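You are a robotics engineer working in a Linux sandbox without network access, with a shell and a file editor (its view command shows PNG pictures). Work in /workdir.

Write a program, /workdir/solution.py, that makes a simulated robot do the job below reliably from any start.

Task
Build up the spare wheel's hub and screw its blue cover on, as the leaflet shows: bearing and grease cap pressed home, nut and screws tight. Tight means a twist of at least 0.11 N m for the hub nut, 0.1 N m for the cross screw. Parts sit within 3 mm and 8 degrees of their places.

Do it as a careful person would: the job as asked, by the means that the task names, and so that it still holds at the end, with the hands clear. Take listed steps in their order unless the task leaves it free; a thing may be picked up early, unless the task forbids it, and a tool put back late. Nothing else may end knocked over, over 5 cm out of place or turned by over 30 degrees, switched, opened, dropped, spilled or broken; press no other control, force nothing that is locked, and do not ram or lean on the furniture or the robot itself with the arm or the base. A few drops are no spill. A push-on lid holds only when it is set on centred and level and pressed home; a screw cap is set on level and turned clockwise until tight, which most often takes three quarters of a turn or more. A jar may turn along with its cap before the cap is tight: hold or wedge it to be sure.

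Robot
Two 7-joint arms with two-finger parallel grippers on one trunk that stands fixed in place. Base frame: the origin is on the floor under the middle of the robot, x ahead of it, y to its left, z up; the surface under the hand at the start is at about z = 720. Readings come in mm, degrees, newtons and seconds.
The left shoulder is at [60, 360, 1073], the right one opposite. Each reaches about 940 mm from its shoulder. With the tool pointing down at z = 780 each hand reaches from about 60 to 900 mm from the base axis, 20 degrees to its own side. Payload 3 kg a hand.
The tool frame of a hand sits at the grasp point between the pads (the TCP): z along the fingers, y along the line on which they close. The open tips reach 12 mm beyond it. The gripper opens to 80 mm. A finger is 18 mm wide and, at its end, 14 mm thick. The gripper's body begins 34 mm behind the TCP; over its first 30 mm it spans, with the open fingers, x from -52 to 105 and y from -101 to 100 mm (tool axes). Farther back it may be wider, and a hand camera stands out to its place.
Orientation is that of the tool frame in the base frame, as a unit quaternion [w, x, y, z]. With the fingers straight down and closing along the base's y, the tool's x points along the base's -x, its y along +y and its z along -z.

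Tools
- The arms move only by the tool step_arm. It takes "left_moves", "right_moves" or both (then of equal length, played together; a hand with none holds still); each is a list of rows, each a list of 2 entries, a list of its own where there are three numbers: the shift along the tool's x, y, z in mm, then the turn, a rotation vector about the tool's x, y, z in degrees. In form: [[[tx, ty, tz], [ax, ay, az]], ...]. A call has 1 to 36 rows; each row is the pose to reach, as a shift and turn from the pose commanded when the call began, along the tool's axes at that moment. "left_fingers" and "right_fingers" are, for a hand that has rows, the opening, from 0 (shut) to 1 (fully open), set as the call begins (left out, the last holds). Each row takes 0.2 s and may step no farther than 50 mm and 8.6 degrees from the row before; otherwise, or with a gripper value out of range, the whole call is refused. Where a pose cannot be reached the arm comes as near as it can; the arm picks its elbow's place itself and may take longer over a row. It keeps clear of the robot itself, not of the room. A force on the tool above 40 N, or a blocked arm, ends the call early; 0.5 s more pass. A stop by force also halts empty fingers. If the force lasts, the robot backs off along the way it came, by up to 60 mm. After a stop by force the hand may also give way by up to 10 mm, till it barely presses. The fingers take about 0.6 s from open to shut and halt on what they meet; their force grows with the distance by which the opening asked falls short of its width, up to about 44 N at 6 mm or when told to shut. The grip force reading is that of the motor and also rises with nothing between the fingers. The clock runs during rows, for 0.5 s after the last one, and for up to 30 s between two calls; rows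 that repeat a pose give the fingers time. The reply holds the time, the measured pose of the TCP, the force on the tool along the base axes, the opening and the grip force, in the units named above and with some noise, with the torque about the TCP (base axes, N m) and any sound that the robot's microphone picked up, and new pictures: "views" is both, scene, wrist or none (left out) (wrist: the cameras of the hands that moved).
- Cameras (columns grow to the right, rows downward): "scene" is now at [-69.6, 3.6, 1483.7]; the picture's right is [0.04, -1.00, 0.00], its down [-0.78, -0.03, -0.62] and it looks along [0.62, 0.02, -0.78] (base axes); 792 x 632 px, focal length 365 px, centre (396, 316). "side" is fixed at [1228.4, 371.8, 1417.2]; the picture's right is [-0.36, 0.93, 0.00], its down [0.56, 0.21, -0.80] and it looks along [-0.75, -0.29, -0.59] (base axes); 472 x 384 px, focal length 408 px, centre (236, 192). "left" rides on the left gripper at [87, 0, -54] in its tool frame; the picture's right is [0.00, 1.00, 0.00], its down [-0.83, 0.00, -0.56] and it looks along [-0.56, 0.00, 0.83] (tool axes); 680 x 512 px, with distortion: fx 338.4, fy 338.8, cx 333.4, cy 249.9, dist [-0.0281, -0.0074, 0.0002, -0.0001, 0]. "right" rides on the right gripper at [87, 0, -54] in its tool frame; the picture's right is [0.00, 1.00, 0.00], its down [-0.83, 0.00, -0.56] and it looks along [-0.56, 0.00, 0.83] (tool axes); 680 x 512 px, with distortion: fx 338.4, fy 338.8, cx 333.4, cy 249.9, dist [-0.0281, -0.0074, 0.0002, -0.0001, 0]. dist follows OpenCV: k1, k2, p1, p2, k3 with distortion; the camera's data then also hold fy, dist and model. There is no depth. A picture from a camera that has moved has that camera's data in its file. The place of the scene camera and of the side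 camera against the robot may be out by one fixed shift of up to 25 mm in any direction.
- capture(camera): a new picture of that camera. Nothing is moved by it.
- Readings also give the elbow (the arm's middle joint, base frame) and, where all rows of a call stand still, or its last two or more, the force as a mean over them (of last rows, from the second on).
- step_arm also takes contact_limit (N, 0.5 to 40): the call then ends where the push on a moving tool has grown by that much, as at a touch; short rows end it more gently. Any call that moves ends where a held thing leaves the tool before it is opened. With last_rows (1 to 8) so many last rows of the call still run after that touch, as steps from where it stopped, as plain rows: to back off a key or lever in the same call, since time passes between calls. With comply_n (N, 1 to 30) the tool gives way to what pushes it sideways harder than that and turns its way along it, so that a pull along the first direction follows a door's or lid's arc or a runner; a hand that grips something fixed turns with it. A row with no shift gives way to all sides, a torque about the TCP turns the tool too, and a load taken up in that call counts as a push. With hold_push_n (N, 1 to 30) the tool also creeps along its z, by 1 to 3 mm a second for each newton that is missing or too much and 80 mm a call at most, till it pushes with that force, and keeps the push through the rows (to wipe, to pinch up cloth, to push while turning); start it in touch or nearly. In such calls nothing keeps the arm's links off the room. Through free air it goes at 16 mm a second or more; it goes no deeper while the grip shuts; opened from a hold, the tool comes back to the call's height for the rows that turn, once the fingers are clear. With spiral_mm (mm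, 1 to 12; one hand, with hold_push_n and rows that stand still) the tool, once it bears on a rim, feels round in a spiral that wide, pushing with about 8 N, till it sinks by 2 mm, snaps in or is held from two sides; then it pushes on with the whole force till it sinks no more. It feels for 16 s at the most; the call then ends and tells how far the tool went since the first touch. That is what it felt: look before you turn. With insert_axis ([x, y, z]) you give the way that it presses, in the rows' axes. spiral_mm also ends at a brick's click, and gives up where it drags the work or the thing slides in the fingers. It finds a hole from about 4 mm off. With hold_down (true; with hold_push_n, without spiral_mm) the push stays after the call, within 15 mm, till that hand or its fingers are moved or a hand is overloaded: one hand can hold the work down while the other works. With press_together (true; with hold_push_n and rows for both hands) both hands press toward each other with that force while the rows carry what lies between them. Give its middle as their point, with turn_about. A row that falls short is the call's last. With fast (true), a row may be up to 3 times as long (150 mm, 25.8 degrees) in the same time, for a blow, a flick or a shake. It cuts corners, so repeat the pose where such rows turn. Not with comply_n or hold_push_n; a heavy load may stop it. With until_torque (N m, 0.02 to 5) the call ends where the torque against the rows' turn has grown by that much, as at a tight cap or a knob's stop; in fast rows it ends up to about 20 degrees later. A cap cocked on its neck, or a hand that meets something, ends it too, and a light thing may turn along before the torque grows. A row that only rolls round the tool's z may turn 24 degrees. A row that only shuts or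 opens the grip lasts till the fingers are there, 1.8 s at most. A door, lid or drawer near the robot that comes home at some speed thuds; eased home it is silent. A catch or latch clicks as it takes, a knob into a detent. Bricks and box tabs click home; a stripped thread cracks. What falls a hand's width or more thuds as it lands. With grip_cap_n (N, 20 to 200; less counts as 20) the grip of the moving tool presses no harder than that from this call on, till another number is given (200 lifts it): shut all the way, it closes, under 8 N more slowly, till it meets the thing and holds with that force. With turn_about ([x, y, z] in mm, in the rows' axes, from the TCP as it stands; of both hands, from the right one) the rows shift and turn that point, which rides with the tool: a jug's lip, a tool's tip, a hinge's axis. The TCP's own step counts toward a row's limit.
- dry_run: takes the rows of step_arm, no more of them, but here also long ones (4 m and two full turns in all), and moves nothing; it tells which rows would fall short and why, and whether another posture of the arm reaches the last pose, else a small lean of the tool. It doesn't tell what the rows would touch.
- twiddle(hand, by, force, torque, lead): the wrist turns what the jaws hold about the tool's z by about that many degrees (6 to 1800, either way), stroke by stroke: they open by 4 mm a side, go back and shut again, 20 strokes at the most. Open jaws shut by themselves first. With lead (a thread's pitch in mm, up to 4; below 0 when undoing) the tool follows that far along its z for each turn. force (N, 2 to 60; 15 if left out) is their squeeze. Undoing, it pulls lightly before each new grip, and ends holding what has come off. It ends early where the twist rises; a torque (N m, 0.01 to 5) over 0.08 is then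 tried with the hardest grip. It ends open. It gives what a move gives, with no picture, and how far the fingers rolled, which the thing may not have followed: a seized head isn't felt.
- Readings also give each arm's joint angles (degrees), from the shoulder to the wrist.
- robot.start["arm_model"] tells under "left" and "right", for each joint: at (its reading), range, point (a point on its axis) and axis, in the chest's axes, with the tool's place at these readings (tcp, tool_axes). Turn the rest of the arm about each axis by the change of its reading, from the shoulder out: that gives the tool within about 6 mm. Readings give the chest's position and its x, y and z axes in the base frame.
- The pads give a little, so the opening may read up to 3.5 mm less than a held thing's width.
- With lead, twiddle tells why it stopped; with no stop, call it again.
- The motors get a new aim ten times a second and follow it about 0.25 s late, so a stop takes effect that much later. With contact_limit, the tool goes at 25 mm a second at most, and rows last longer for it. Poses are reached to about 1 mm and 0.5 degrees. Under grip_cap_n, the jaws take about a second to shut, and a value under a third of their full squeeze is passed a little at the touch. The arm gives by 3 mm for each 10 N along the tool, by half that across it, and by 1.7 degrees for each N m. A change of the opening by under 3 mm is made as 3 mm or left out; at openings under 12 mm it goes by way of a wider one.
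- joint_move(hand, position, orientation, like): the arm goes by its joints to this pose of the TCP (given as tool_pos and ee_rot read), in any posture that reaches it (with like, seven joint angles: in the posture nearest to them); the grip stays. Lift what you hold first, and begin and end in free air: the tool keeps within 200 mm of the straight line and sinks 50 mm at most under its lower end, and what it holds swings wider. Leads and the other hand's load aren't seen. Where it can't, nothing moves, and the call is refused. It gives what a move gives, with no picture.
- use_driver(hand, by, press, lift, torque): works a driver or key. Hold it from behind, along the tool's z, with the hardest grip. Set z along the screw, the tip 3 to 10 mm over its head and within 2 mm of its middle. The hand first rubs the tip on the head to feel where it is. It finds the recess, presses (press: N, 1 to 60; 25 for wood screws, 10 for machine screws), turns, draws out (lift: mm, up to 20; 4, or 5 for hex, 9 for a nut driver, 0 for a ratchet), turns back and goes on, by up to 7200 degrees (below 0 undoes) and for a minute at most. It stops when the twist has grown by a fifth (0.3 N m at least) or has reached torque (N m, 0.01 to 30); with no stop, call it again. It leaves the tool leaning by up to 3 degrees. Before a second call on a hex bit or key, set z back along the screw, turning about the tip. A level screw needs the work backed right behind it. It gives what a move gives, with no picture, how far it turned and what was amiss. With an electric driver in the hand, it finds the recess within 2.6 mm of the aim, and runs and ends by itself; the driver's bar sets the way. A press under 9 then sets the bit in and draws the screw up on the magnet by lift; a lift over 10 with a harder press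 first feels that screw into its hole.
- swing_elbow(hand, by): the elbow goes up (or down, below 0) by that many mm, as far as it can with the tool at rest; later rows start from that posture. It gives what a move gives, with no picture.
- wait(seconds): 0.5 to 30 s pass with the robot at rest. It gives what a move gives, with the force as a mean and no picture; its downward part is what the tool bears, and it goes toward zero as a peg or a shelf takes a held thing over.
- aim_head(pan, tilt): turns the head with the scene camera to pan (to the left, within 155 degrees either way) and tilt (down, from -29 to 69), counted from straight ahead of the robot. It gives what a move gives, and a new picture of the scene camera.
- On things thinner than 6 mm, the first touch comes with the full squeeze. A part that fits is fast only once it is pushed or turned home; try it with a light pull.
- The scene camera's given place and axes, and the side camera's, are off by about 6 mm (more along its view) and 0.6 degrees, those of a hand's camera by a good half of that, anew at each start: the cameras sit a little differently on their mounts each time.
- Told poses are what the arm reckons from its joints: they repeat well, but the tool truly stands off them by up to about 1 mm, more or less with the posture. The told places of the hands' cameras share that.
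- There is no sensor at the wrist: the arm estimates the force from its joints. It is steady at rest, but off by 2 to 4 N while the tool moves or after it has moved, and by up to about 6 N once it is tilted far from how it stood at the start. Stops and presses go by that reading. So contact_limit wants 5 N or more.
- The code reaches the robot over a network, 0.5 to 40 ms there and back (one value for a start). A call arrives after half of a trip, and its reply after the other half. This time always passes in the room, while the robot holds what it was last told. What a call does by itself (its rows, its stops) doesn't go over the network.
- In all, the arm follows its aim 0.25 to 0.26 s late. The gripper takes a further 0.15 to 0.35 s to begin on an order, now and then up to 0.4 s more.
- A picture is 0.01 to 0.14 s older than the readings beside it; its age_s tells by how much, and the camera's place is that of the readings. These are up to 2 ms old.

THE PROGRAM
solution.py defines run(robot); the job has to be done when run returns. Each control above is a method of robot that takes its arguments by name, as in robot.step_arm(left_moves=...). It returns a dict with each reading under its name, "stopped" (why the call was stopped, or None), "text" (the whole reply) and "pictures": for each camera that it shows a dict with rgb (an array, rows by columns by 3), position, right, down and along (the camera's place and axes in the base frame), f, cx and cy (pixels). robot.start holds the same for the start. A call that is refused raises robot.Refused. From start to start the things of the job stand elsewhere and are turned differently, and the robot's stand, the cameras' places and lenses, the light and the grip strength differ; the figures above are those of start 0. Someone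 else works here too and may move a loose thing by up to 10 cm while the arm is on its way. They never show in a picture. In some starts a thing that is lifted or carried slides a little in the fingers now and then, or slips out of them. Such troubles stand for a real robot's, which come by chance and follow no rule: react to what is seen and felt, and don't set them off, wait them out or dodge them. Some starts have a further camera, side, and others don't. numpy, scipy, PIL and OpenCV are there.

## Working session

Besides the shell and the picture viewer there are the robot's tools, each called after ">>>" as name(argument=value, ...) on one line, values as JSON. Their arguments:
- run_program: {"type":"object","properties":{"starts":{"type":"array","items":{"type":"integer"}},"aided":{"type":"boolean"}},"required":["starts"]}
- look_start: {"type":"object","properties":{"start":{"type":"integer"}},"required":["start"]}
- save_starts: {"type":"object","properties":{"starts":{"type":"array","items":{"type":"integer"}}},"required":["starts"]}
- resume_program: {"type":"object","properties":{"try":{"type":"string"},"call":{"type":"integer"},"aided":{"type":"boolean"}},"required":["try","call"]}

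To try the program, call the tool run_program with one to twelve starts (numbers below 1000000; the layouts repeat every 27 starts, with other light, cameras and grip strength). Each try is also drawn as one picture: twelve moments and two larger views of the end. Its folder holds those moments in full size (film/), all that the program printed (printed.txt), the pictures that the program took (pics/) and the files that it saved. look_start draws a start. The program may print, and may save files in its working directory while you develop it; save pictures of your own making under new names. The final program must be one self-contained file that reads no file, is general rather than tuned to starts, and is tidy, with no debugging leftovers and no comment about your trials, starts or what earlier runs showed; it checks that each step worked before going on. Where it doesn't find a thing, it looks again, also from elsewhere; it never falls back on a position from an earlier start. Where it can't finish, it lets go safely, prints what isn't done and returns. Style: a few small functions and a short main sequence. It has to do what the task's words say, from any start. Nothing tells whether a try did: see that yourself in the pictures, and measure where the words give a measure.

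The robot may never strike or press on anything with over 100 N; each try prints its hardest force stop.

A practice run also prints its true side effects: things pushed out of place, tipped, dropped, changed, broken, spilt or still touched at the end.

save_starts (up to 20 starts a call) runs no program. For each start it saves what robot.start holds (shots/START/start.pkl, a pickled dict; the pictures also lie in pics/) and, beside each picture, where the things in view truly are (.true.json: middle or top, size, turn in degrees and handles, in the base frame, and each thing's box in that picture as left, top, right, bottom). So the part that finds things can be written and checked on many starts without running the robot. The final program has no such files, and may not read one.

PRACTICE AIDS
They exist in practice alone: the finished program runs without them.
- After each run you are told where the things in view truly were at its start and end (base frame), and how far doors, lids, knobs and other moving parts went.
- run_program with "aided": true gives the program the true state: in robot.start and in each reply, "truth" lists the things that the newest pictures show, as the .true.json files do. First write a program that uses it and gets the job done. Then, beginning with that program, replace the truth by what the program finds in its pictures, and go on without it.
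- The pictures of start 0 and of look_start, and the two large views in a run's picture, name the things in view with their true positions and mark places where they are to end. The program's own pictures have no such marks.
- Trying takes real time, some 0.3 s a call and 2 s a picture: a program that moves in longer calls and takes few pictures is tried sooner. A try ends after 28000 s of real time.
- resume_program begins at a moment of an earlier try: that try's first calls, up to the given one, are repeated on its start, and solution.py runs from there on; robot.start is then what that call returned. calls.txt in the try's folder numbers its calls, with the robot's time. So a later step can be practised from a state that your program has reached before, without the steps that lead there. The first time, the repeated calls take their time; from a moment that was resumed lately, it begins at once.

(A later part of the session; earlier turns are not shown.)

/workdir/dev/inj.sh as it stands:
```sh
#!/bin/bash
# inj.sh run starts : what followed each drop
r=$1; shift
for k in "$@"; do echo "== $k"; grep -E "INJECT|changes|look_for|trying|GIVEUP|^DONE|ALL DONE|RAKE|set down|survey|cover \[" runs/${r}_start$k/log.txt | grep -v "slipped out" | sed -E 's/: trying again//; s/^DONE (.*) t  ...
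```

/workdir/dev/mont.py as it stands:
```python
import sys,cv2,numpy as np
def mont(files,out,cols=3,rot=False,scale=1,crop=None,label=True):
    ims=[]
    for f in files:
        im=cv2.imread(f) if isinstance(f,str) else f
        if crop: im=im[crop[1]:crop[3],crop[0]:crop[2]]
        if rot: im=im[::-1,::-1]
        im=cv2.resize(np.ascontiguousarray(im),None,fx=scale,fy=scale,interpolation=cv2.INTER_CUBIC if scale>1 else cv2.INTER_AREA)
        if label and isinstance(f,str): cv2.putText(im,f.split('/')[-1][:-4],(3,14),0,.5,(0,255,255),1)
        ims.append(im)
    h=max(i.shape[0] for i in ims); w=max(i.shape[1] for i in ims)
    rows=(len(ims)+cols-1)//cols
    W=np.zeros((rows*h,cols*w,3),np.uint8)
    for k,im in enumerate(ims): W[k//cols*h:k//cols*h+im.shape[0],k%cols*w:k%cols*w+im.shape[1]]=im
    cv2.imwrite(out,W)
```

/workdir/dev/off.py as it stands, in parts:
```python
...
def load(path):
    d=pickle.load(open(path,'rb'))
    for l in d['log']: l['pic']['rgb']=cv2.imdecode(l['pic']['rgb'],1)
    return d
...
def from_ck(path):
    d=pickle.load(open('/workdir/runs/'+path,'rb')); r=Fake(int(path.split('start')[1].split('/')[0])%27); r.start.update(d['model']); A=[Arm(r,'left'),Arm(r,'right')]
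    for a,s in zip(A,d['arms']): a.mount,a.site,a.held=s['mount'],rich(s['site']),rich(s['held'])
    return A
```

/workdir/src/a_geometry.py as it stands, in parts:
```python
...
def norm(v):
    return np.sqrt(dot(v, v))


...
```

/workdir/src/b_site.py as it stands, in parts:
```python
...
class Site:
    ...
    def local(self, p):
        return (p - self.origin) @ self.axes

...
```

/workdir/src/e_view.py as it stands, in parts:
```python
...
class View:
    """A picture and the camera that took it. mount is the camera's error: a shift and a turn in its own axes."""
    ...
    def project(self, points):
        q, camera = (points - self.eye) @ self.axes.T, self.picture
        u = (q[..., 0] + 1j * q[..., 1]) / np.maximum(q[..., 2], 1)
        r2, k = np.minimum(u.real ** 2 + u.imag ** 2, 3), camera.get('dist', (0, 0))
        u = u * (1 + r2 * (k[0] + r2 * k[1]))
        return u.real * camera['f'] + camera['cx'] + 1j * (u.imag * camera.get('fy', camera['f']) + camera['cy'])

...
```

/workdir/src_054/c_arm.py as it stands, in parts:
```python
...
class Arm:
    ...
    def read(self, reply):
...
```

>>> run_program(starts=[7,13,5,11], aided=true)

```text
start 7: the program ran to its end; ended at 476 s after 326 calls; force stops 16, the hardest at 86 N; side effects: none; picture: runs/059_start7/film.png
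truly, at the start (base frame, mm): spacer middle [601.0, 540.0, 737.0], turned -175.0 degrees; dust seal middle [652.0, 560.0, 735.0], turned -30.0 degrees; axle washer middle [562.0, 495.0, 743.0], turned -90.0 degrees; rubber bush middle [491.0, 645.0, 737.0], turned 145.0 degrees; rubber bush middle [460.0, 591.0, 737.0], turned -167.0 degrees; rubber bush middle [487.0, 536.0, 737.0], turned -90.0 degrees; rubber bush middle [605.0, 492.0, 737.0], turned -37.0 degrees; blue cover middle [452.0, -150.0, 772.0], turned -90.0 degrees; ball bearing middle [666.0, 471.0, 737.0], turned 89.0 degrees; hub nut middle [562.0, 555.0, 737.0], turned -90.0 degrees; grease cap middle [589.0, 654.0, 751.0], turned 146.0 degrees; cross screw middle [394.0, 619.0, 736.0], turned 20.0 degrees; cross screw middle [394.0, 589.0, 736.0], turned -82.0 degrees; cross screw middle [432.0, 536.0, 743.0], turned -90.0 degrees; cross screw middle [432.0, 489.0, 743.0], turned -90.0 degrees; spare wheel middle [437.0, 215.0, 779.0], turned -90.0 degrees
truly, at the end (base frame, mm): spacer middle [407.0, 312.0, 784.0], turned 97.0 degrees; dust seal middle [652.0, 560.0, 735.0], turned -30.0 degrees; axle washer middle [562.0, 495.0, 743.0], turned -90.0 degrees; rubber bush middle [491.0, 645.0, 737.0], turned 145.0 degrees; rubber bush middle [460.0, 591.0, 737.0], turned -166.0 degrees; rubber bush middle [487.0, 536.0, 737.0], turned -90.0 degrees; rubber bush middle [605.0, 492.0, 737.0], turned -37.0 degrees; blue cover middle [452.0, -150.0, 772.0], turned -90.0 degrees; ball bearing middle [437.0, 215.0, 788.0], turned 17.0 degrees; hub nut middle [562.0, 555.0, 737.0], turned -90.0 degrees; grease cap middle [589.0, 654.0, 751.0], turned 146.0 degrees; cross screw middle [432.0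, 489.0, 743.0], turned -90.0 degrees; spare wheel middle [437.0, 215.0, 779.0], turned -90.0 degrees; wheel board middle [432.0, 195.0, 738.0], turned -90.0 degrees; cross screwdriver middle [337.0, 540.0, 747.0], turned 90.0 degrees; leaflet middle [809.0, 249.0, 853.0], turned -92.0 degrees
GIVEUP put the spacer on it went wrong too often

start 13: the program ran to its end; ended at 866 s after 519 calls; force stops 0; side effects: none; picture: runs/059_start13/film.png
truly, at the start (base frame, mm): spacer middle [830.0, 404.0, 725.0], turned -99.0 degrees; dust seal middle [757.0, 499.0, 735.0], turned -105.0 degrees; axle washer middle [662.0, 345.0, 743.0], turned -90.0 degrees; rubber bush middle [738.0, 451.0, 737.0], turned 36.0 degrees; rubber bush middle [502.0, 519.0, 737.0], turned 16.0 degrees; rubber bush middle [652.0, 381.0, 737.0], turned -82.0 degrees; rubber bush middle [703.0, 332.0, 737.0], turned -126.0 degrees; blue cover middle [552.0, -300.0, 772.0], turned -90.0 degrees; ball bearing middle [764.0, 383.0, 737.0], turned -21.0 degrees; hub nut middle [797.0, 323.0, 725.0], turned -179.0 degrees; grease cap middle [647.0, 505.0, 751.0], turned -115.0 degrees; cross screw middle [481.0, 443.0, 736.0], turned 25.0 degrees; cross screw middle [550.0, 521.0, 736.0], turned 139.0 degrees; cross screw middle [532.0, 386.0, 743.0], turned -90.0 degrees; cross screw middle [492.0, 406.0, 736.0], turned -119.0 degrees; spare wheel middle [537.0, 65.0, 779.0], turned -90.0 degrees
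truly, at the end (base frame, mm): spacer middle [830.0, 404.0, 725.0], turned -99.0 degrees; dust seal middle [805.0, 484.0, 723.0], turned -120.0 degrees; axle washer middle [662.0, 345.0, 743.0], turned -90.0 degrees; rubber bush middle [738.0, 451.0, 737.0], turned 36.0 degrees; rubber bush middle [563.0, 508.0, 737.0], turned -7.0 degrees; rubber bush middle [652.0, 381.0, 737.0], turned -82.0 degrees; rubber bush middle [703.0, 332.0, 737.0], turned -126.0 degrees; blue cover middle [552.0, -300.0, 772.0], turned -90.0 degrees; ball bearing middle [514.0, 159.0, 795.0], turned 32.0 degrees; hub nut middle [797.0, 323.0, 725.0], turned -179.0 degrees; grease cap middle [810.0, 481.0, 739.0], turned -147.0 degrees; cross screw middle [458.0, 448.0, 736.0], turned 44.0 degrees; cross screw middle [772.0, 535.0, 724.0], turned -163.0 degrees; cross screw middle [533.0, 386.0, 743.0], turned -90.0 degrees; cross screw middle [445.0, 402.0, 737.0], turned -117.0 degrees; cross screwdriver middle [433.0, 390.0, 747.0], turned 94.0 degrees
GIVEUP press the bearing in no bearing was found

start 5: the program ran to its end; ended at 2379 s after 1239 calls; force stops 12, the hardest at 52 N; side effects: none; picture: runs/059_start5/film.png
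truly, at the start (base frame, mm): spacer middle [775.0, 474.0, 730.0], turned 160.0 degrees; dust seal middle [734.0, 575.0, 735.0], turned -87.0 degrees; axle washer middle [662.0, 445.0, 743.0], turned -90.0 degrees; rubber bush middle [691.0, 534.0, 737.0], turned -141.0 degrees; rubber bush middle [708.0, 617.0, 737.0], turned -10.0 degrees; rubber bush middle [708.0, 489.0, 737.0], turned 7.0 degrees; rubber bush middle [703.0, 429.0, 737.0], turned 104.0 degrees; blue cover middle [552.0, -200.0, 772.0], turned -90.0 degrees; ball bearing middle [743.0, 415.0, 737.0], turned -84.0 degrees; hub nut middle [631.0, 492.0, 737.0], turned 81.0 degrees; grease cap middle [531.0, 621.0, 751.0], turned -23.0 degrees; cross screw middle [772.0, 554.0, 731.0], turned 29.0 degrees; cross screw middle [483.0, 512.0, 736.0], turned 74.0 degrees; cross screw middle [532.0, 486.0, 743.0], turned -90.0 degrees; cross screw middle [532.0, 439.0, 743.0], turned -90.0 degrees; spare wheel middle [537.0, 165.0, 779.0], turned -90.0 degrees
truly, at the end (base frame, mm): 
GIVEUP put the washer on it went wrong too often

start 11: the program ran to its end; ended at 598 s after 218 calls; force stops 0; side effects: none; picture: runs/059_start11/film.png
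truly, at the start (base frame, mm): spacer middle [750.0, 367.0, 725.0], turned -167.0 degrees; dust seal middle [688.0, 556.0, 735.0], turned -106.0 degrees; axle washer middle [612.0, 395.0, 743.0], turned -90.0 degrees; rubber bush middle [534.0, 568.0, 737.0], turned -145.0 degrees; rubber bush middle [564.0, 490.0, 737.0], turned 111.0 degrees; rubber bush middle [576.0, 451.0, 737.0], turned -8.0 degrees; rubber bush middle [730.0, 431.0, 725.0], turned -55.0 degrees; blue cover middle [502.0, -250.0, 772.0], turned -90.0 degrees; ball bearing middle [672.0, 395.0, 737.0], turned -90.0 degrees; hub nut middle [582.0, 357.0, 737.0], turned -170.0 degrees; grease cap middle [481.0, 571.0, 751.0], turned 2.0 degrees; cross screw middle [456.0, 479.0, 736.0], turned -69.0 degrees; cross screw middle [482.0, 483.0, 743.0], turned -90.0 degrees; cross screw middle [482.0, 436.0, 743.0], turned -90.0 degrees; cross screw middle [482.0, 389.0, 743.0], turned -90.0 degrees; spare wheel middle [487.0, 115.0, 779.0], turned -90.0 degrees
truly, at the end (base frame, mm): spacer middle [750.0, 367.0, 725.0], turned -167.0 degrees; dust seal middle [688.0, 556.0, 735.0], turned -106.0 degrees; axle washer middle [612.0, 395.0, 743.0], turned -90.0 degrees; rubber bush middle [534.0, 568.0, 737.0], turned -145.0 degrees; rubber bush middle [564.0, 490.0, 737.0], turned 111.0 degrees; rubber bush middle [576.0, 451.0, 737.0], turned -8.0 degrees; rubber bush middle [730.0, 431.0, 725.0], turned -55.0 degrees; blue cover middle [502.0, -250.0, 772.0], turned -90.0 degrees; ball bearing middle [447.0, 198.0, 784.0], turned 1.0 degrees; hub nut middle [582.0, 357.0, 737.0], turned -170.0 degrees; grease cap middle [481.0, 571.0, 751.0], turned 2.0 degrees; cross screw middle [457.0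, 481.0, 736.0], turned -10.0 degrees; cross screw middle [482.0, 483.0, 743.0], turned -90.0 degrees; cross screw middle [482.0, 436.0, 743.0], turned -90.0 degrees; cross screw middle [481.0, 389.0, 743.0], turned -90.0 degrees; cross screwdriver middle [446.0, 452.0, 747.0], turned 96.0 degrees
GIVEUP press the bearing in it went wrong too often
```

```bash
cd /workdir; dev/inj.sh 059 7 13 5 11
```

```text
== 7
[measure the wheel 24];
survey;INJECT bearing [ 20. 134. 875.]; changes [[21, 154, 829]] truth [(bearing, 20, 154, 828, 11)]; L [bearing(20,153|0|1.66)/11]; L [bearing(20,153|0|1.67)/11];the bearing lies elsewhere;the bearing did not go in; put-True; L [bearing(79,370|0|1.60)/0];[press the bearing in 233];
INJECT spacer [-21. 65. 873.]; changes [[-29, 97, 781]] truth [(spacer, -30, 97, 784, 0)]; L [spacer(-27,99|0|0.81)/0]; L [spacer(-26,98|0|0.79)/0];the spacer lies elsewhere; L [spacer(-27,98|0|0.79)/0];the spacer lies elsewhere;a finger met something beside the spacer; changes [[-29, 96, 781]] truth [(spacer, -30, 97, 784, 0)]; L [spacer(-27,99|0|0.81)/0]; L [spacer(-27,98|0|0.79)/0];the spacer lies elsewhere; L [spacer(-26,98|0|0.79)/0];the spacer lies elsewhere;a finger met something beside the spacer; changes [[-29, 97, 781], [12, -193, 829]] truth [(spacer, -30, 97, 784, 0)]; L [spacer(-26,99|0|0.79)/0]; L [spacer(-26,98|0|0.77)/0];the spacer lies elsewhere; L [spacer(-26,98|0|0.77)/0];
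== 13
[measure the wheel 24];
survey;INJECT bearing [-51. 77. 878.]; changes [[-20, 96, 781], [155, 120, 829], [88, -172, 829]] truth [(bearing, -22, 94, 795, 90)]; L []; L []; L []; changes [[-20, 96, 781], [141, 55, 829], [176, 14, 829]] truth [(bearing, -22, 94, 795, 90)]; L []; L []; L [];survey;survey;INJECT screwdriver [-21. 331. 842.]; L [screwdriver(-91,341|87|1.21)/22]; changes [[-19, 96, 781], [-95, 171, 829], [-51, 192, 829]] truth [(bearing, -22, 94, 795, 90)]; L []; L []; L [];survey;survey;INJECT screwdriver [-20. 358. 845.]; L []; changes [[-20, 96, 781], [-64, 187, 829], [-89, 175, 829]] truth [(bearing, -22, 94, 795, 90)]; L []; L [screwdriver(-62,295|86|0.70)/79]; changes [[-19, 96, 781], [-85, 177, 829
== 5
[measure the wheel 25];
survey;INJECT bearing [ -3. 12. 887.]; changes [[-5, 40, 786]] truth [(bearing, -4, 32, 792, 164)]; L [bearing(-4,32|0|1.35)/164];the bearing did not go in; put-True; L [bearing(59,269|0|1.80)/180];[press the bearing in 199];
 put-True; L [spacer(58,268|0|1.81)/0];INJECT spacer [-14. 16. 887.]; changes [[-22, 30, 786]] truth [(spacer, -21, 26, 788, 0)]; L [spacer(-18,28|0|0.77)/0]; L [spacer(-17,27|0|0.76)/0];the spacer lies elsewhere; L [spacer(-17,27|0|0.74)/0];the spacer lies elsewhere;[put the spacer on 326];
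INJECT dust seal [-38. 58. 869.]; changes [[15, 78, 781]] truth [(seal, 14, 78, 785, 9)]; L [seal(14,78|12|1.47)/9];a finger met something beside the dust seal; changes [[14, 78, 781]] truth [(seal, 14, 78, 785, 9)]; L [seal(14,77|11|1.49)/9];a finger met something beside the dust seal; changes [[14, 78, 781]] truth [(seal, 14, 78, 785, 9)]; L [seal(14,78|13|1.46)/9];a finger met something beside the dust seal; changes [[14, 78, 781]] truth [(seal, 14, 78, 785, 9)]; L [seal(14,78|12|1.45)/9];a finger met something beside the dust seal; changes [[14, 78, 781], [90, -173, 829]] truth [(seal, 14, 78, 785, 9)]; L [seal(14,78|10|1.48)/9]; put-False; L [seal(58,268|0|1.76)/0];[put the dust seal on
INJECT washer [-45. 84. 875.]; changes [[-64, 120, 812]] truth [(washer, -65, 120, 825, 0)]; L [washer(-32,233|64|0.73)/0]; L [washer(101,201|79|1.17)/0];the washer lies elsewhere;INJECT screwdriver [-82. 329. 844.]; L [screwdriver(-44,334|86|1.24)/137];INJECT screwdriver [-47. 345. 827.]; L [screwdriver(-66,344|86|1.54)/136]; L [screwdriver(-100,312|86|1.74)/137];the screwdriver lay badly;RAKE [(washer, ([101., 201., 744.]), 79)]; L [washer(51,208|85|0.68)/0];RAKE [(washer, ([ 51., 209., 744.]), 85)]; L [screwdriver(-103,312|87|1.46)/101];RAKE [(washer, ([ 51., 209., 744.]), 85)]; L [screwdriver(-102,307|86|1.49)/101]; L [screwdriver(-102,307|87|1.48)/101];the screwdriver lies elsewhere;RAK
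== 11
[measure the wheel 23];
survey;INJECT bearing [-40. 57. 883.]; changes [[-40, 84, 781]] truth [(bearing, -40, 83, 784, 0)]; L [bearing(-40,82|0|1.36)/0]; L [screwdriver(-99,311|87|1.51)/0];the screwdriver lies elsewhere;INJECT screwdriver [-48. 331. 842.]; L [screwdriver(-114,317|87|1.41)/0];INJECT screwdriver [-38. 324. 828.]; L [screwdriver(-39,324|86|1.34)/0]; L [screwdriver(-39,323|86|1.34)/0];the screwdriver lies elsewhere; L [screwdriver(-39,323|86|1.34)/0];the screwdriver lies elsewhere; L [screwdriver(-39,323|86|1.38)/0];the screwdriver lies elsewhere; L [screwdriver(-38,323|87|1.34)/0];the screwdriver lies elsewhere; L [screwdriver(-38,323|87|1.37)/0];the screwdriver lies elsewhere; L [screwdriver(-39,323|
```

```bash
cd /workdir; for k in 7 5; do echo == $k; grep "^STOP" runs/059_start$k/log.txt | grep -v "twist has" | sed -E 's/stopped (in row [0-9]+ )?\(left hand\): //; s/\] \[[^]]*\] ([a-z_<])/] \1/' | awk '{n=split($NF,a,">"); $NF=a[n-4]">"a[n-3]">"a[n-2]">"a[n-1]; print}' | cut -c1-215 | head -14; done; grep "again t" runs/059_start11/log.txt | tail -3 | cut -c1-150; grep -E "again t|grip" runs/059_start7/log.txt | sed -n '7,14p' | cut -c1-150
```

```text
== 7
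STOP call 143 the force on the tool passed its limit at 40 N (th left [437.8, 214.6, 805.7] [-1.4, 0.4, 4.0] run>persist>press_on>hold
STOP call 197 the force on the tool passed its limit at 78 N (th left [410.3, 312.0, 825.2] [-0.7, 1.2, 0.9] take>take>move>move
STOP call 198 the force on the tool passed its limit at 47 N (th left [411.6, 311.8, 825.1] [0.4, 0.4, 0.6] take>settle>move>move
STOP call 199 the force on the tool passed its limit at 49 N (th left [412.5, 312.5, 824.8] [-0.2, 0.1, 1.0] take>settle>move>move
STOP call 200 the force on the tool passed its limit at 47 N (th left [413.8, 311.9, 825.5] [2.7, 1.4, 1.4] take>settle>move>move
STOP call 201 the force on the tool passed its limit at 40 N (th left [412.4, 312.9, 824.7] [-1.0, 1.2, 0.7] take>settle>move>move
STOP call 242 the force on the tool passed its limit at 86 N (th left [412.2, 311.4, 826.4] [-0.4, 1.3, 1.1] take>take>move>move
STOP call 243 the force on the tool passed its limit at 40 N (th left [411.8, 311.5, 825.9] [-1.8, 0.1, 1.8] take>settle>move>move
STOP call 244 the force on the tool passed its limit at 40 N (th left [412.2, 311.6, 825.4] [-2.1, 1.1, 1.3] take>settle>move>move
STOP call 245 the force on the tool passed its limit at 56 N (th left [413.6, 312.6, 824.2] [-0.3, 3.5, 3.9] take>settle>move>move
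STOP call 246 the force on the tool passed its limit at 46 N (th left [412.9, 311.8, 824.2] [-0.5, -0.4, 1.7] take>settle>move>move
STOP call 287 the force on the tool passed its limit at 63 N (th left [412.7, 311.7, 826.0] [-0.3, 0.9, 1.5] take>take>move>move
STOP call 288 the force on the tool passed its limit at 44 N (th left [412.2, 311.3, 825.4] [0.4, 1.1, 1.1] take>settle>move>move
STOP call 289 the force on the tool passed its limit at 46 N (th left [412.1, 310.9, 824.5] [-0.6, -0.1, 0.5] take>settle>move>move
== 5
STOP call 264 the force on the tool passed its limit at 40 N (th left [553.0, 242.3, 825.8] [0.3, -0.5, 0.3] take>take>move>move
STOP call 266 the force on the tool passed its limit at 47 N (th left [554.9, 242.5, 824.0] [0.0, -0.7, 2.5] take>settle>move>move
STOP call 268 the force on the tool passed its limit at 46 N (th left [556.5, 242.0, 824.1] [-1.0, -0.6, 1.3] take>settle>move>move
STOP call 288 the force on the tool passed its limit at 40 N (th left [552.4, 243.3, 826.4] [-2.0, 1.5, 3.9] take>take>move>move
STOP call 290 the force on the tool passed its limit at 52 N (th left [552.8, 242.8, 824.0] [-5.0, 2.0, 8.8] take>settle>move>move
STOP call 292 the force on the tool passed its limit at 42 N (th left [555.6, 243.2, 824.9] [-0.7, -0.5, 2.2] take>settle>move>move
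STOP call 312 the force on the tool passed its limit at 40 N (th left [552.1, 242.6, 826.4] [-2.3, 0.3, 1.9] take>take>move>move
STOP call 314 the force on the tool passed its limit at 51 N (th left [554.8, 242.2, 823.9] [-0.3, -1.6, 1.7] take>settle>move>move
STOP call 316 the force on the tool passed its limit at 51 N (th left [556.7, 242.5, 824.1] [0.0, -1.9, 2.9] take>settle>move>move
STOP call 336 the force on the tool passed its limit at 48 N (th left [553.4, 241.3, 825.7] [-1.4, -0.9, 0.3] take>take>move>move
STOP call 338 the force on the tool passed its limit at 47 N (th left [555.6, 241.1, 823.8] [-1.1, -1.7, 1.5] take>settle>move>move
STOP call 340 the force on the tool passed its limit at 46 N (th left [556.9, 241.3, 823.9] [-0.8, -1.5, 1.5] take>settle>move>move
STOP call 813 the held thing left the tool; the commanded pose is now the left [598.9, 432.3, 1005.5] [-0.1, 0.9, -1.0] go>travel><genexpr>
STOP call 930 the held thing left the tool; the commanded pose is now the left [586.2, 423.1, 1013.9] [-1.1, 0.8, 0.9] go>travel><genexpr>
  again t 516.7 False screwdriver(-38,323|87|1.37) err [  1.4 -13.3  -2.7]/0 0.04 0.00 [-0.7  1.3]
  again t 558.0 False screwdriver(-39,323|86|1.36) err [  1.3 -13.5  -2.7]/0 0.04 0.00 [-0.7  0.9]
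  again t 598.3 False screwdriver(-39,323|86|1.35) err [  1.3 -13.4  -2.7]/0 0.04 0.00 [-0.9  1.3]
  grip bearing sq 1 pitch 0 w 32.0 t 192.3 [516.2 586.  744.5] F [-0.2  0.   0.9] M [-0.08  0.07 -0.11] op 30.7 | 
  again t 239.8 True spacer(163,324|0|1.74) err [-0.  -0.5  0. ]/0 1.52 1.40 [-0.6 -0.4]
  grip spacer sq 1 pitch 0 w 20.0 t 244.2 [601.1 539.6 745.1] F [0.3 1.  2.2] M [-0.12  0.11 -0.06] op 18.5 | 
  again t 281.0 False spacer(-27,99|0|0.81) err [ 3.1  1.8 -1. ]/0 0.80 0.68 [-3.5  0.1]
  again t 294.6 False spacer(-26,98|0|0.79) err [ 3.4  1.6 -1. ]/0 0.83 0.00 [-3.6  0.1]
  again t 301.2 True spacer(-28,98|0|0.79) err [ 1.8  1.6 -1. ]/0 0.79 0.00 [-3.3  0.2]
  again t 339.1 False spacer(-27,99|0|0.81) err [ 2.8  1.7 -1. ]/0 0.93 0.81 [-2.7 -1.7]
  again t 356.4 False spacer(-27,98|0|0.79) err [ 3.2  1.6 -1. ]/0 0.95 0.00 [-3.  -1.9]
```

```bash
cd /workdir; cat > dev/q14.py <<'EOF'
exec(open('/workdir/dev/off.py').read())
rows=[]; CASES=[]
for k,name,near in ((7,'spacer',(-30,97)),(5,'spacer',(-21,26)),(13,'ball bearing',(-22,94)),(5,'axle washer',(-65,120))):
    d=pickle.load(open(f'runs/059_start{k}/data.pkl','rb')); L,R=from_ck(f'059_start{k}/ck_1.pkl'); S=L.site
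    hits=[(l,t) for l in d['log'] for t in l['truth'] or [] if t['name']==name and norm(S.local(np.array(t['centre']))[:2]-near)<4][:5]
    row=[]
    for l,t in hits:
        l['pic']['rgb']=cv2.imdecode(l['pic']['rgb'],1); v=View(l['pic'],l['mount'],l['opening']); px=v.project(np.array(t['centre'])); x,y=int(px.real),int(px.imag)
        im=cv2.copyMakeBorder(v.picture['rgb'][:,:,::-1],60,60,60,60,0)[y:y+120,x:x+120]; row.append(cv2.resize(im,(200,200),interpolation=cv2.INTER_CUBIC))
    rows.append(np.hstack(row+[np.zeros((200,200,3),np.uint8)]*(5-len(row))))
cv2.imwrite('/tmp/a.png',np.vstack(rows))
EOF
python dev/q14.py
```

```text
(no output)
```

View /tmp/a.png

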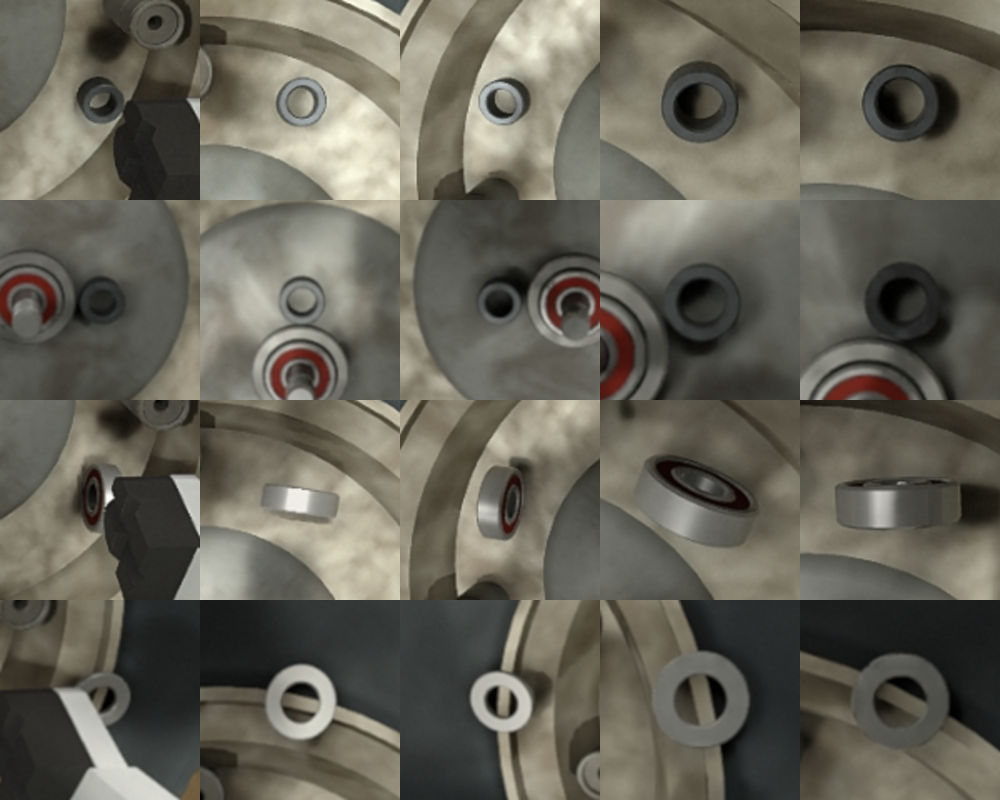

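```bash
cd /workdir; ls; wc -l src/*.py; cat dev/mk.sh; cat dev/e12.py; cat dev/x3.py | head -120
```

```text
__pycache__
dev
pics
runs
shots
solution.py
src
src_049
src_053
src_054
start0
tbl.py
v
  138 src/a_geometry.py
   92 src/b_site.py
  215 src/c_arm.py
  107 src/d_parts.py
  142 src/e_view.py
   66 src/f_wheel.py
  237 src/g_find.py
  132 src/h_grasp.py
   99 src/i_stock.py
  167 src/j_fetch.py
   86 src/k_hub.py
  117 src/l_cover.py
   55 src/m_screws.py
  207 src/n_driver.py
  116 src/o_rake.py
   62 src/y_main.py
 2038 total
#!/bin/bash
# mk.sh extra files... : src modules + extras -> solution.py
cd /workdir; cat $(ls src/[a-y]*.py) "$@" > solution.py; python -m py_compile solution.py && wc -l solution.py
FROM=None; UNTIL=99; BUDGET=2400; STRICT=False
def run(robot):
    record(); chatty(robot); counted(robot); trace()
    if FROM: L,R,d=restore(robot,FROM); first=d['step']
    else: L,R,first=Arm(robot,'left'),Arm(robot,'right'),0
    L.other,R.other=R,L; LIMIT[0]=NCALL[0]+BUDGET
    try:
        for i,(name,*step) in list(enumerate(steps(L,R)))[first:UNTIL]:
            TAG[0]='wheel' if i==0 else 'other'
            step[0](*step[1:]) if STRICT else persist(*step)
            kind=[k for k in step if isinstance(k,Kind)] or {screw_nut:[NUT],seat_bush:[BUSH],insert_screw:[SCREW],run_down:[SCREW],fit_cover:[COVER]}.get(step[0])
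            print('DONE',name,'t',L.reply['time_s'],seen(L,kind[0]) if kind else '')
            checkpoint(str(i+1),L,R,step=i+1)
        print('ALL DONE t',L.reply['time_s'],'calls',NCALL[0],show=True)
    except (GiveUp,Retry) as e: print('GIVEUP',name,e,show=True)
    finally: dump(left=(L.site.origin,L.site.yaw,L.mount))

import pickle; cv2.setNumThreads(1)
try:
    import threadpoolctl; threadpoolctl.threadpool_limits(1)
except ImportError: pass
np.set_printoptions(suppress=True,precision=2,linewidth=200)
STD=('time_s','tool_pos','ee_rot','_force','mean force','_moment','_opening','joint angles','_elbow','chest','head pan','joints allow','stops so far')
def extra(r): return ' ; '.join(l[:90] for l in r['text'].split('\n') if not any(k in l.split(':')[0] for k in STD))
def st(A,tag): print(tag,'t',A.reply['time_s'],A.p.round(1),'F',A.force,'M',A.moment,'op',A.opening,'|',extra(A.reply))
def things(r):
    t=r['truth']; return t if isinstance(t,list) else t['things']
def tell(A,names):
    r=A.robot.capture(camera=A.side)
    T=[t for t in things(r) if t['name'] in names]
    print('   truth',[(t['name'],t['centre'],t['tilt'],t['yaw']) for t in T]); return T
def must(ok):
    if not ok: raise GiveUp('move failed')
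def setup(robot,k=7,c=(437.4,214.5)):
    if 'arm_model' not in robot.start:
        d=pickle.load(open('/workdir/shots/%d/start.pkl'%k,'rb')); robot.start['arm_model']=d['arm_model']
    L=Arm(robot,'left'); R=Arm(robot,'right'); S=L.site=R.site=Site(np.r_[c[:2],DISC]); return L,R,S
KINDS={'ball bearing':BEARING,'spacer':SPACER,'dust seal':SEAL,'axle washer':WASHER,'hub nut':NUT,'grease cap':CAP,'rubber bush':BUSH,'cross screw':SCREW,'cross screwdriver':DRIVER,'blue cover':COVER}
def chatty(robot):
    jm=robot.joint_move
    def wrapped(**k):
        try:
            r=jm(**k); d=np.array(r[k['hand']+'_joint angles'])-k['like']
            if np.abs(d).max()>8: print('  POSTURE',np.round(k['like']),d.round(),str(r['stopped'])[:20])
            return r
        except robot.Refused as e: print('REFUSED',str(e)[:200],np.round(k['position']),np.round(k['like'])); raise
    robot.joint_move=wrapped

LOG=[]; TAG=['']
def record():
    def look(self):
        r=self.robot.capture(camera=self.side); pic=r['pictures'][self.side]
        LOG.append(dict(tag=TAG[0],side=self.side,pic={**pic,'rgb':cv2.imencode('.png',pic['rgb'])[1]},opening=self.opening,p=self.p,R=self.R,q=self.q,mount=self.mount,truth=things(r) if 'truth' in r else None,n=len(LOG)))
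        return View(pic,self.mount,self.opening)
    Arm.look=look
def dump(**k): pickle.dump(dict(log=LOG,**k),open('data.pkl','wb'))

import builtins
OUT=[]
def print(*a,show=False):
    with open('log.txt','a') as f: builtins.print(*a,file=f)
    if show: builtins.print(*a)
NCALL=[0]; LIMIT=[2500]
def counted(robot):
    for name in ('step_arm','capture','joint_move','use_driver','wait','aim_head','twiddle','dry_run','swing_elbow'):
        def wrap(fn):
            def g(**k):
                r=fn(**k); NCALL[0]+=1; s=str(r.get('stopped'))
                if NCALL[0]>LIMIT[0]: raise GiveUp('too many calls')
                if s!='None' and not ('as much as was' in s or 'it sank' in s) :
                    side=k.get('hand') or ('left' if 'left_moves' in k else 'right')
                    import traceback; print('STOP call',NCALL[0],s[:80],side,r[side+'_tool_pos'],r[side+'_force'],r[side+'_joint angles'],'>'.join(f.name for f in traceback.extract_stack()[-8:-1]))
                return r
            return g
        setattr(robot,name,wrap(getattr(robot,name)))
def plain(o):
    if isinstance(o,Kind): return ('KIND',o.name)
    if isinstance(o,(Part,Grasp,Site)): return ('OBJ',type(o).__name__,{k:plain(v) for k,v in o.__dict__.items() if k not in ("views","check","wheel_before")})
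    if isinstance(o,list): return [plain(v) for v in o]
    if isinstance(o,dict): return ('DICT',[(plain(k),plain(v)) for k,v in o.items()])
    return o
def rich(o):
    if isinstance(o,list): return [rich(v) for v in o]
    if isinstance(o,tuple) and o and isinstance(o[0],str):
        if o[0]=='KIND': return [k for k in globals().values() if isinstance(k,Kind) and k.name==o[1]][0]
        if o[0]=='DICT': return {rich(k):rich(v) for k,v in o[1]}
        x=Site(np.zeros(3)) if o[1]=='Site' else object.__new__(globals()[o[1]]); x.__dict__.update({k:rich(v) for k,v in o[2].items()})
        if o[1]=='Part': x.doubts=getattr(x,'doubts',0)
        return x
    return o
def checkpoint(name,L,R,**more):
    L.site.failures=[]
    L.hold()
    pickle.dump(dict(call=NCALL[0],model={k:L.robot.start[k] for k in ('arm_model','chest position','chest axes')},arms=[dict(mount=A.mount,site=plain(A.site),held=plain(A.held),lost=plain(A.lost)) for A in (L,R)],**more),open('ck_%s.pkl'%name,'wb')); print('CHECKPOINT',name,'call',NCALL[0])
def restore(robot,path):
    d=pickle.load(open('/workdir/runs/'+path,'rb')); robot.start.update(d['model']); NCALL[0]=d.get('call',0); A=[Arm(robot,'left'),Arm(robot,'right')]
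    for a,s in zip(A,d['arms']): a.mount,a.site,a.held=s['mount'],rich(s['site']),rich(s['held']); a.lost=rich(s.get('lost')); a.site.dropped=bool(a.site.dropped); a.site.cover=a.site.at(15,-365,COVER_REST) if "cover" not in dict(s["site"][2]) else a.site.cover
    A[0].other,A[1].other=A[1],A[0]
    return *A,d
def nearest_truth(part,T):
    T=[t for t in T if KINDS.get(t['name']) is part.kind]
    return min(T,key=lambda t:norm(part.centre-t['centre'])) if T else None
def seen(A,kind,tag='placed'):
    TAG[0]=tag; A.look(); T=LOG[-1]['truth']; TAG[0]='other'
    return T and [(A.site.local(np.array(t['centre'])).round(1).tolist(),t['tilt'],t['yaw']) for t in T if KINDS.get(t['name']) is kind and t['centre'][2]>775]
def trace():
    global still_there,survey,look_for
    la,sv,lf=still_there,survey,look_for
    def err(p):
        T=[t for l in LOG[-3:] for t in l['truth'] or []]; t=T and nearest_truth(p,T)
        return '%s(%d,%d|%d|%.2f)'%(p.kind.name.split()[-1],*SITE[0].local(p.centre)[:2],p.tilt,p.score)+(' err %s/%d'%((p.centre-t['centre']).round(1),t['tilt']) if t else '')
    def still_there(arm,part):
        SITE[0]=arm.site; TAG[0]='again'; f=la(arm,part); TAG[0]='other'
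        print('  again t',arm.reply['time_s'],f,err(part),'%.2f %.2f'%part.check[:2],part.check[2][:2].round(1)); return f
    def look_for(arm,wanted,place,*a):
        SITE[0]=arm.site; TAG[0]='for'; f=lf(arm,wanted,place,*a); TAG[0]='other'; print('  look_for',[k.name.split()[-1] for k in wanted for i in range(wanted[k])],arm.site.local(place).round(),[err(p) for p in f]); return f
    def survey(arm,attempt=0):
        TAG[0]='parts'; n=len(LOG); sv(arm,attempt); TAG[0]='other'; print('  survey',len(LOG)-n,'t',arm.reply['time_s'],' '.join('%s(%d,%d|%d|%.2f)'%(p.kind.name.split()[-1],*arm.site.local(p.centre)[:2],p.tilt,p.score) for p in arm.site.parts))
SITE=[None]
def watch(A):
    TAG[0]='rake'; A.look(); T=LOG[-1]['truth'] or []; TAG[0]='other'; S=A.site
    print('   tip',S.local(A.p+A.R@tip_of(A)).round(1),'F',A.force,str(A.stopped)[:40],' '.join('%s(%d,%d,%d|%d,%d)'%(t['name'].split()[-1][:4],*(S.local(np.array(t['centre']))-[0,0,700]).round(),t['tilt'],t['yaw']) for t in T if t['name'] in KINDS and norm(np.array(t['centre'])-A.p-A.R@tip_of(A))<60))

def pose_of(A):
    TAG[0]='driver'; A.look(); T=LOG[-1]['truth'] or []; TAG[0]='other'
    for t in T:
        if 'driver' in t['name']: print('   driver mid in tool',((np.array(t['centre'])-A.p)@A.R).round(1),'model',(A.held.offset-13.3*A.held.axis).round(1),'op',A.opening,t['tilt'],t['yaw'])
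```

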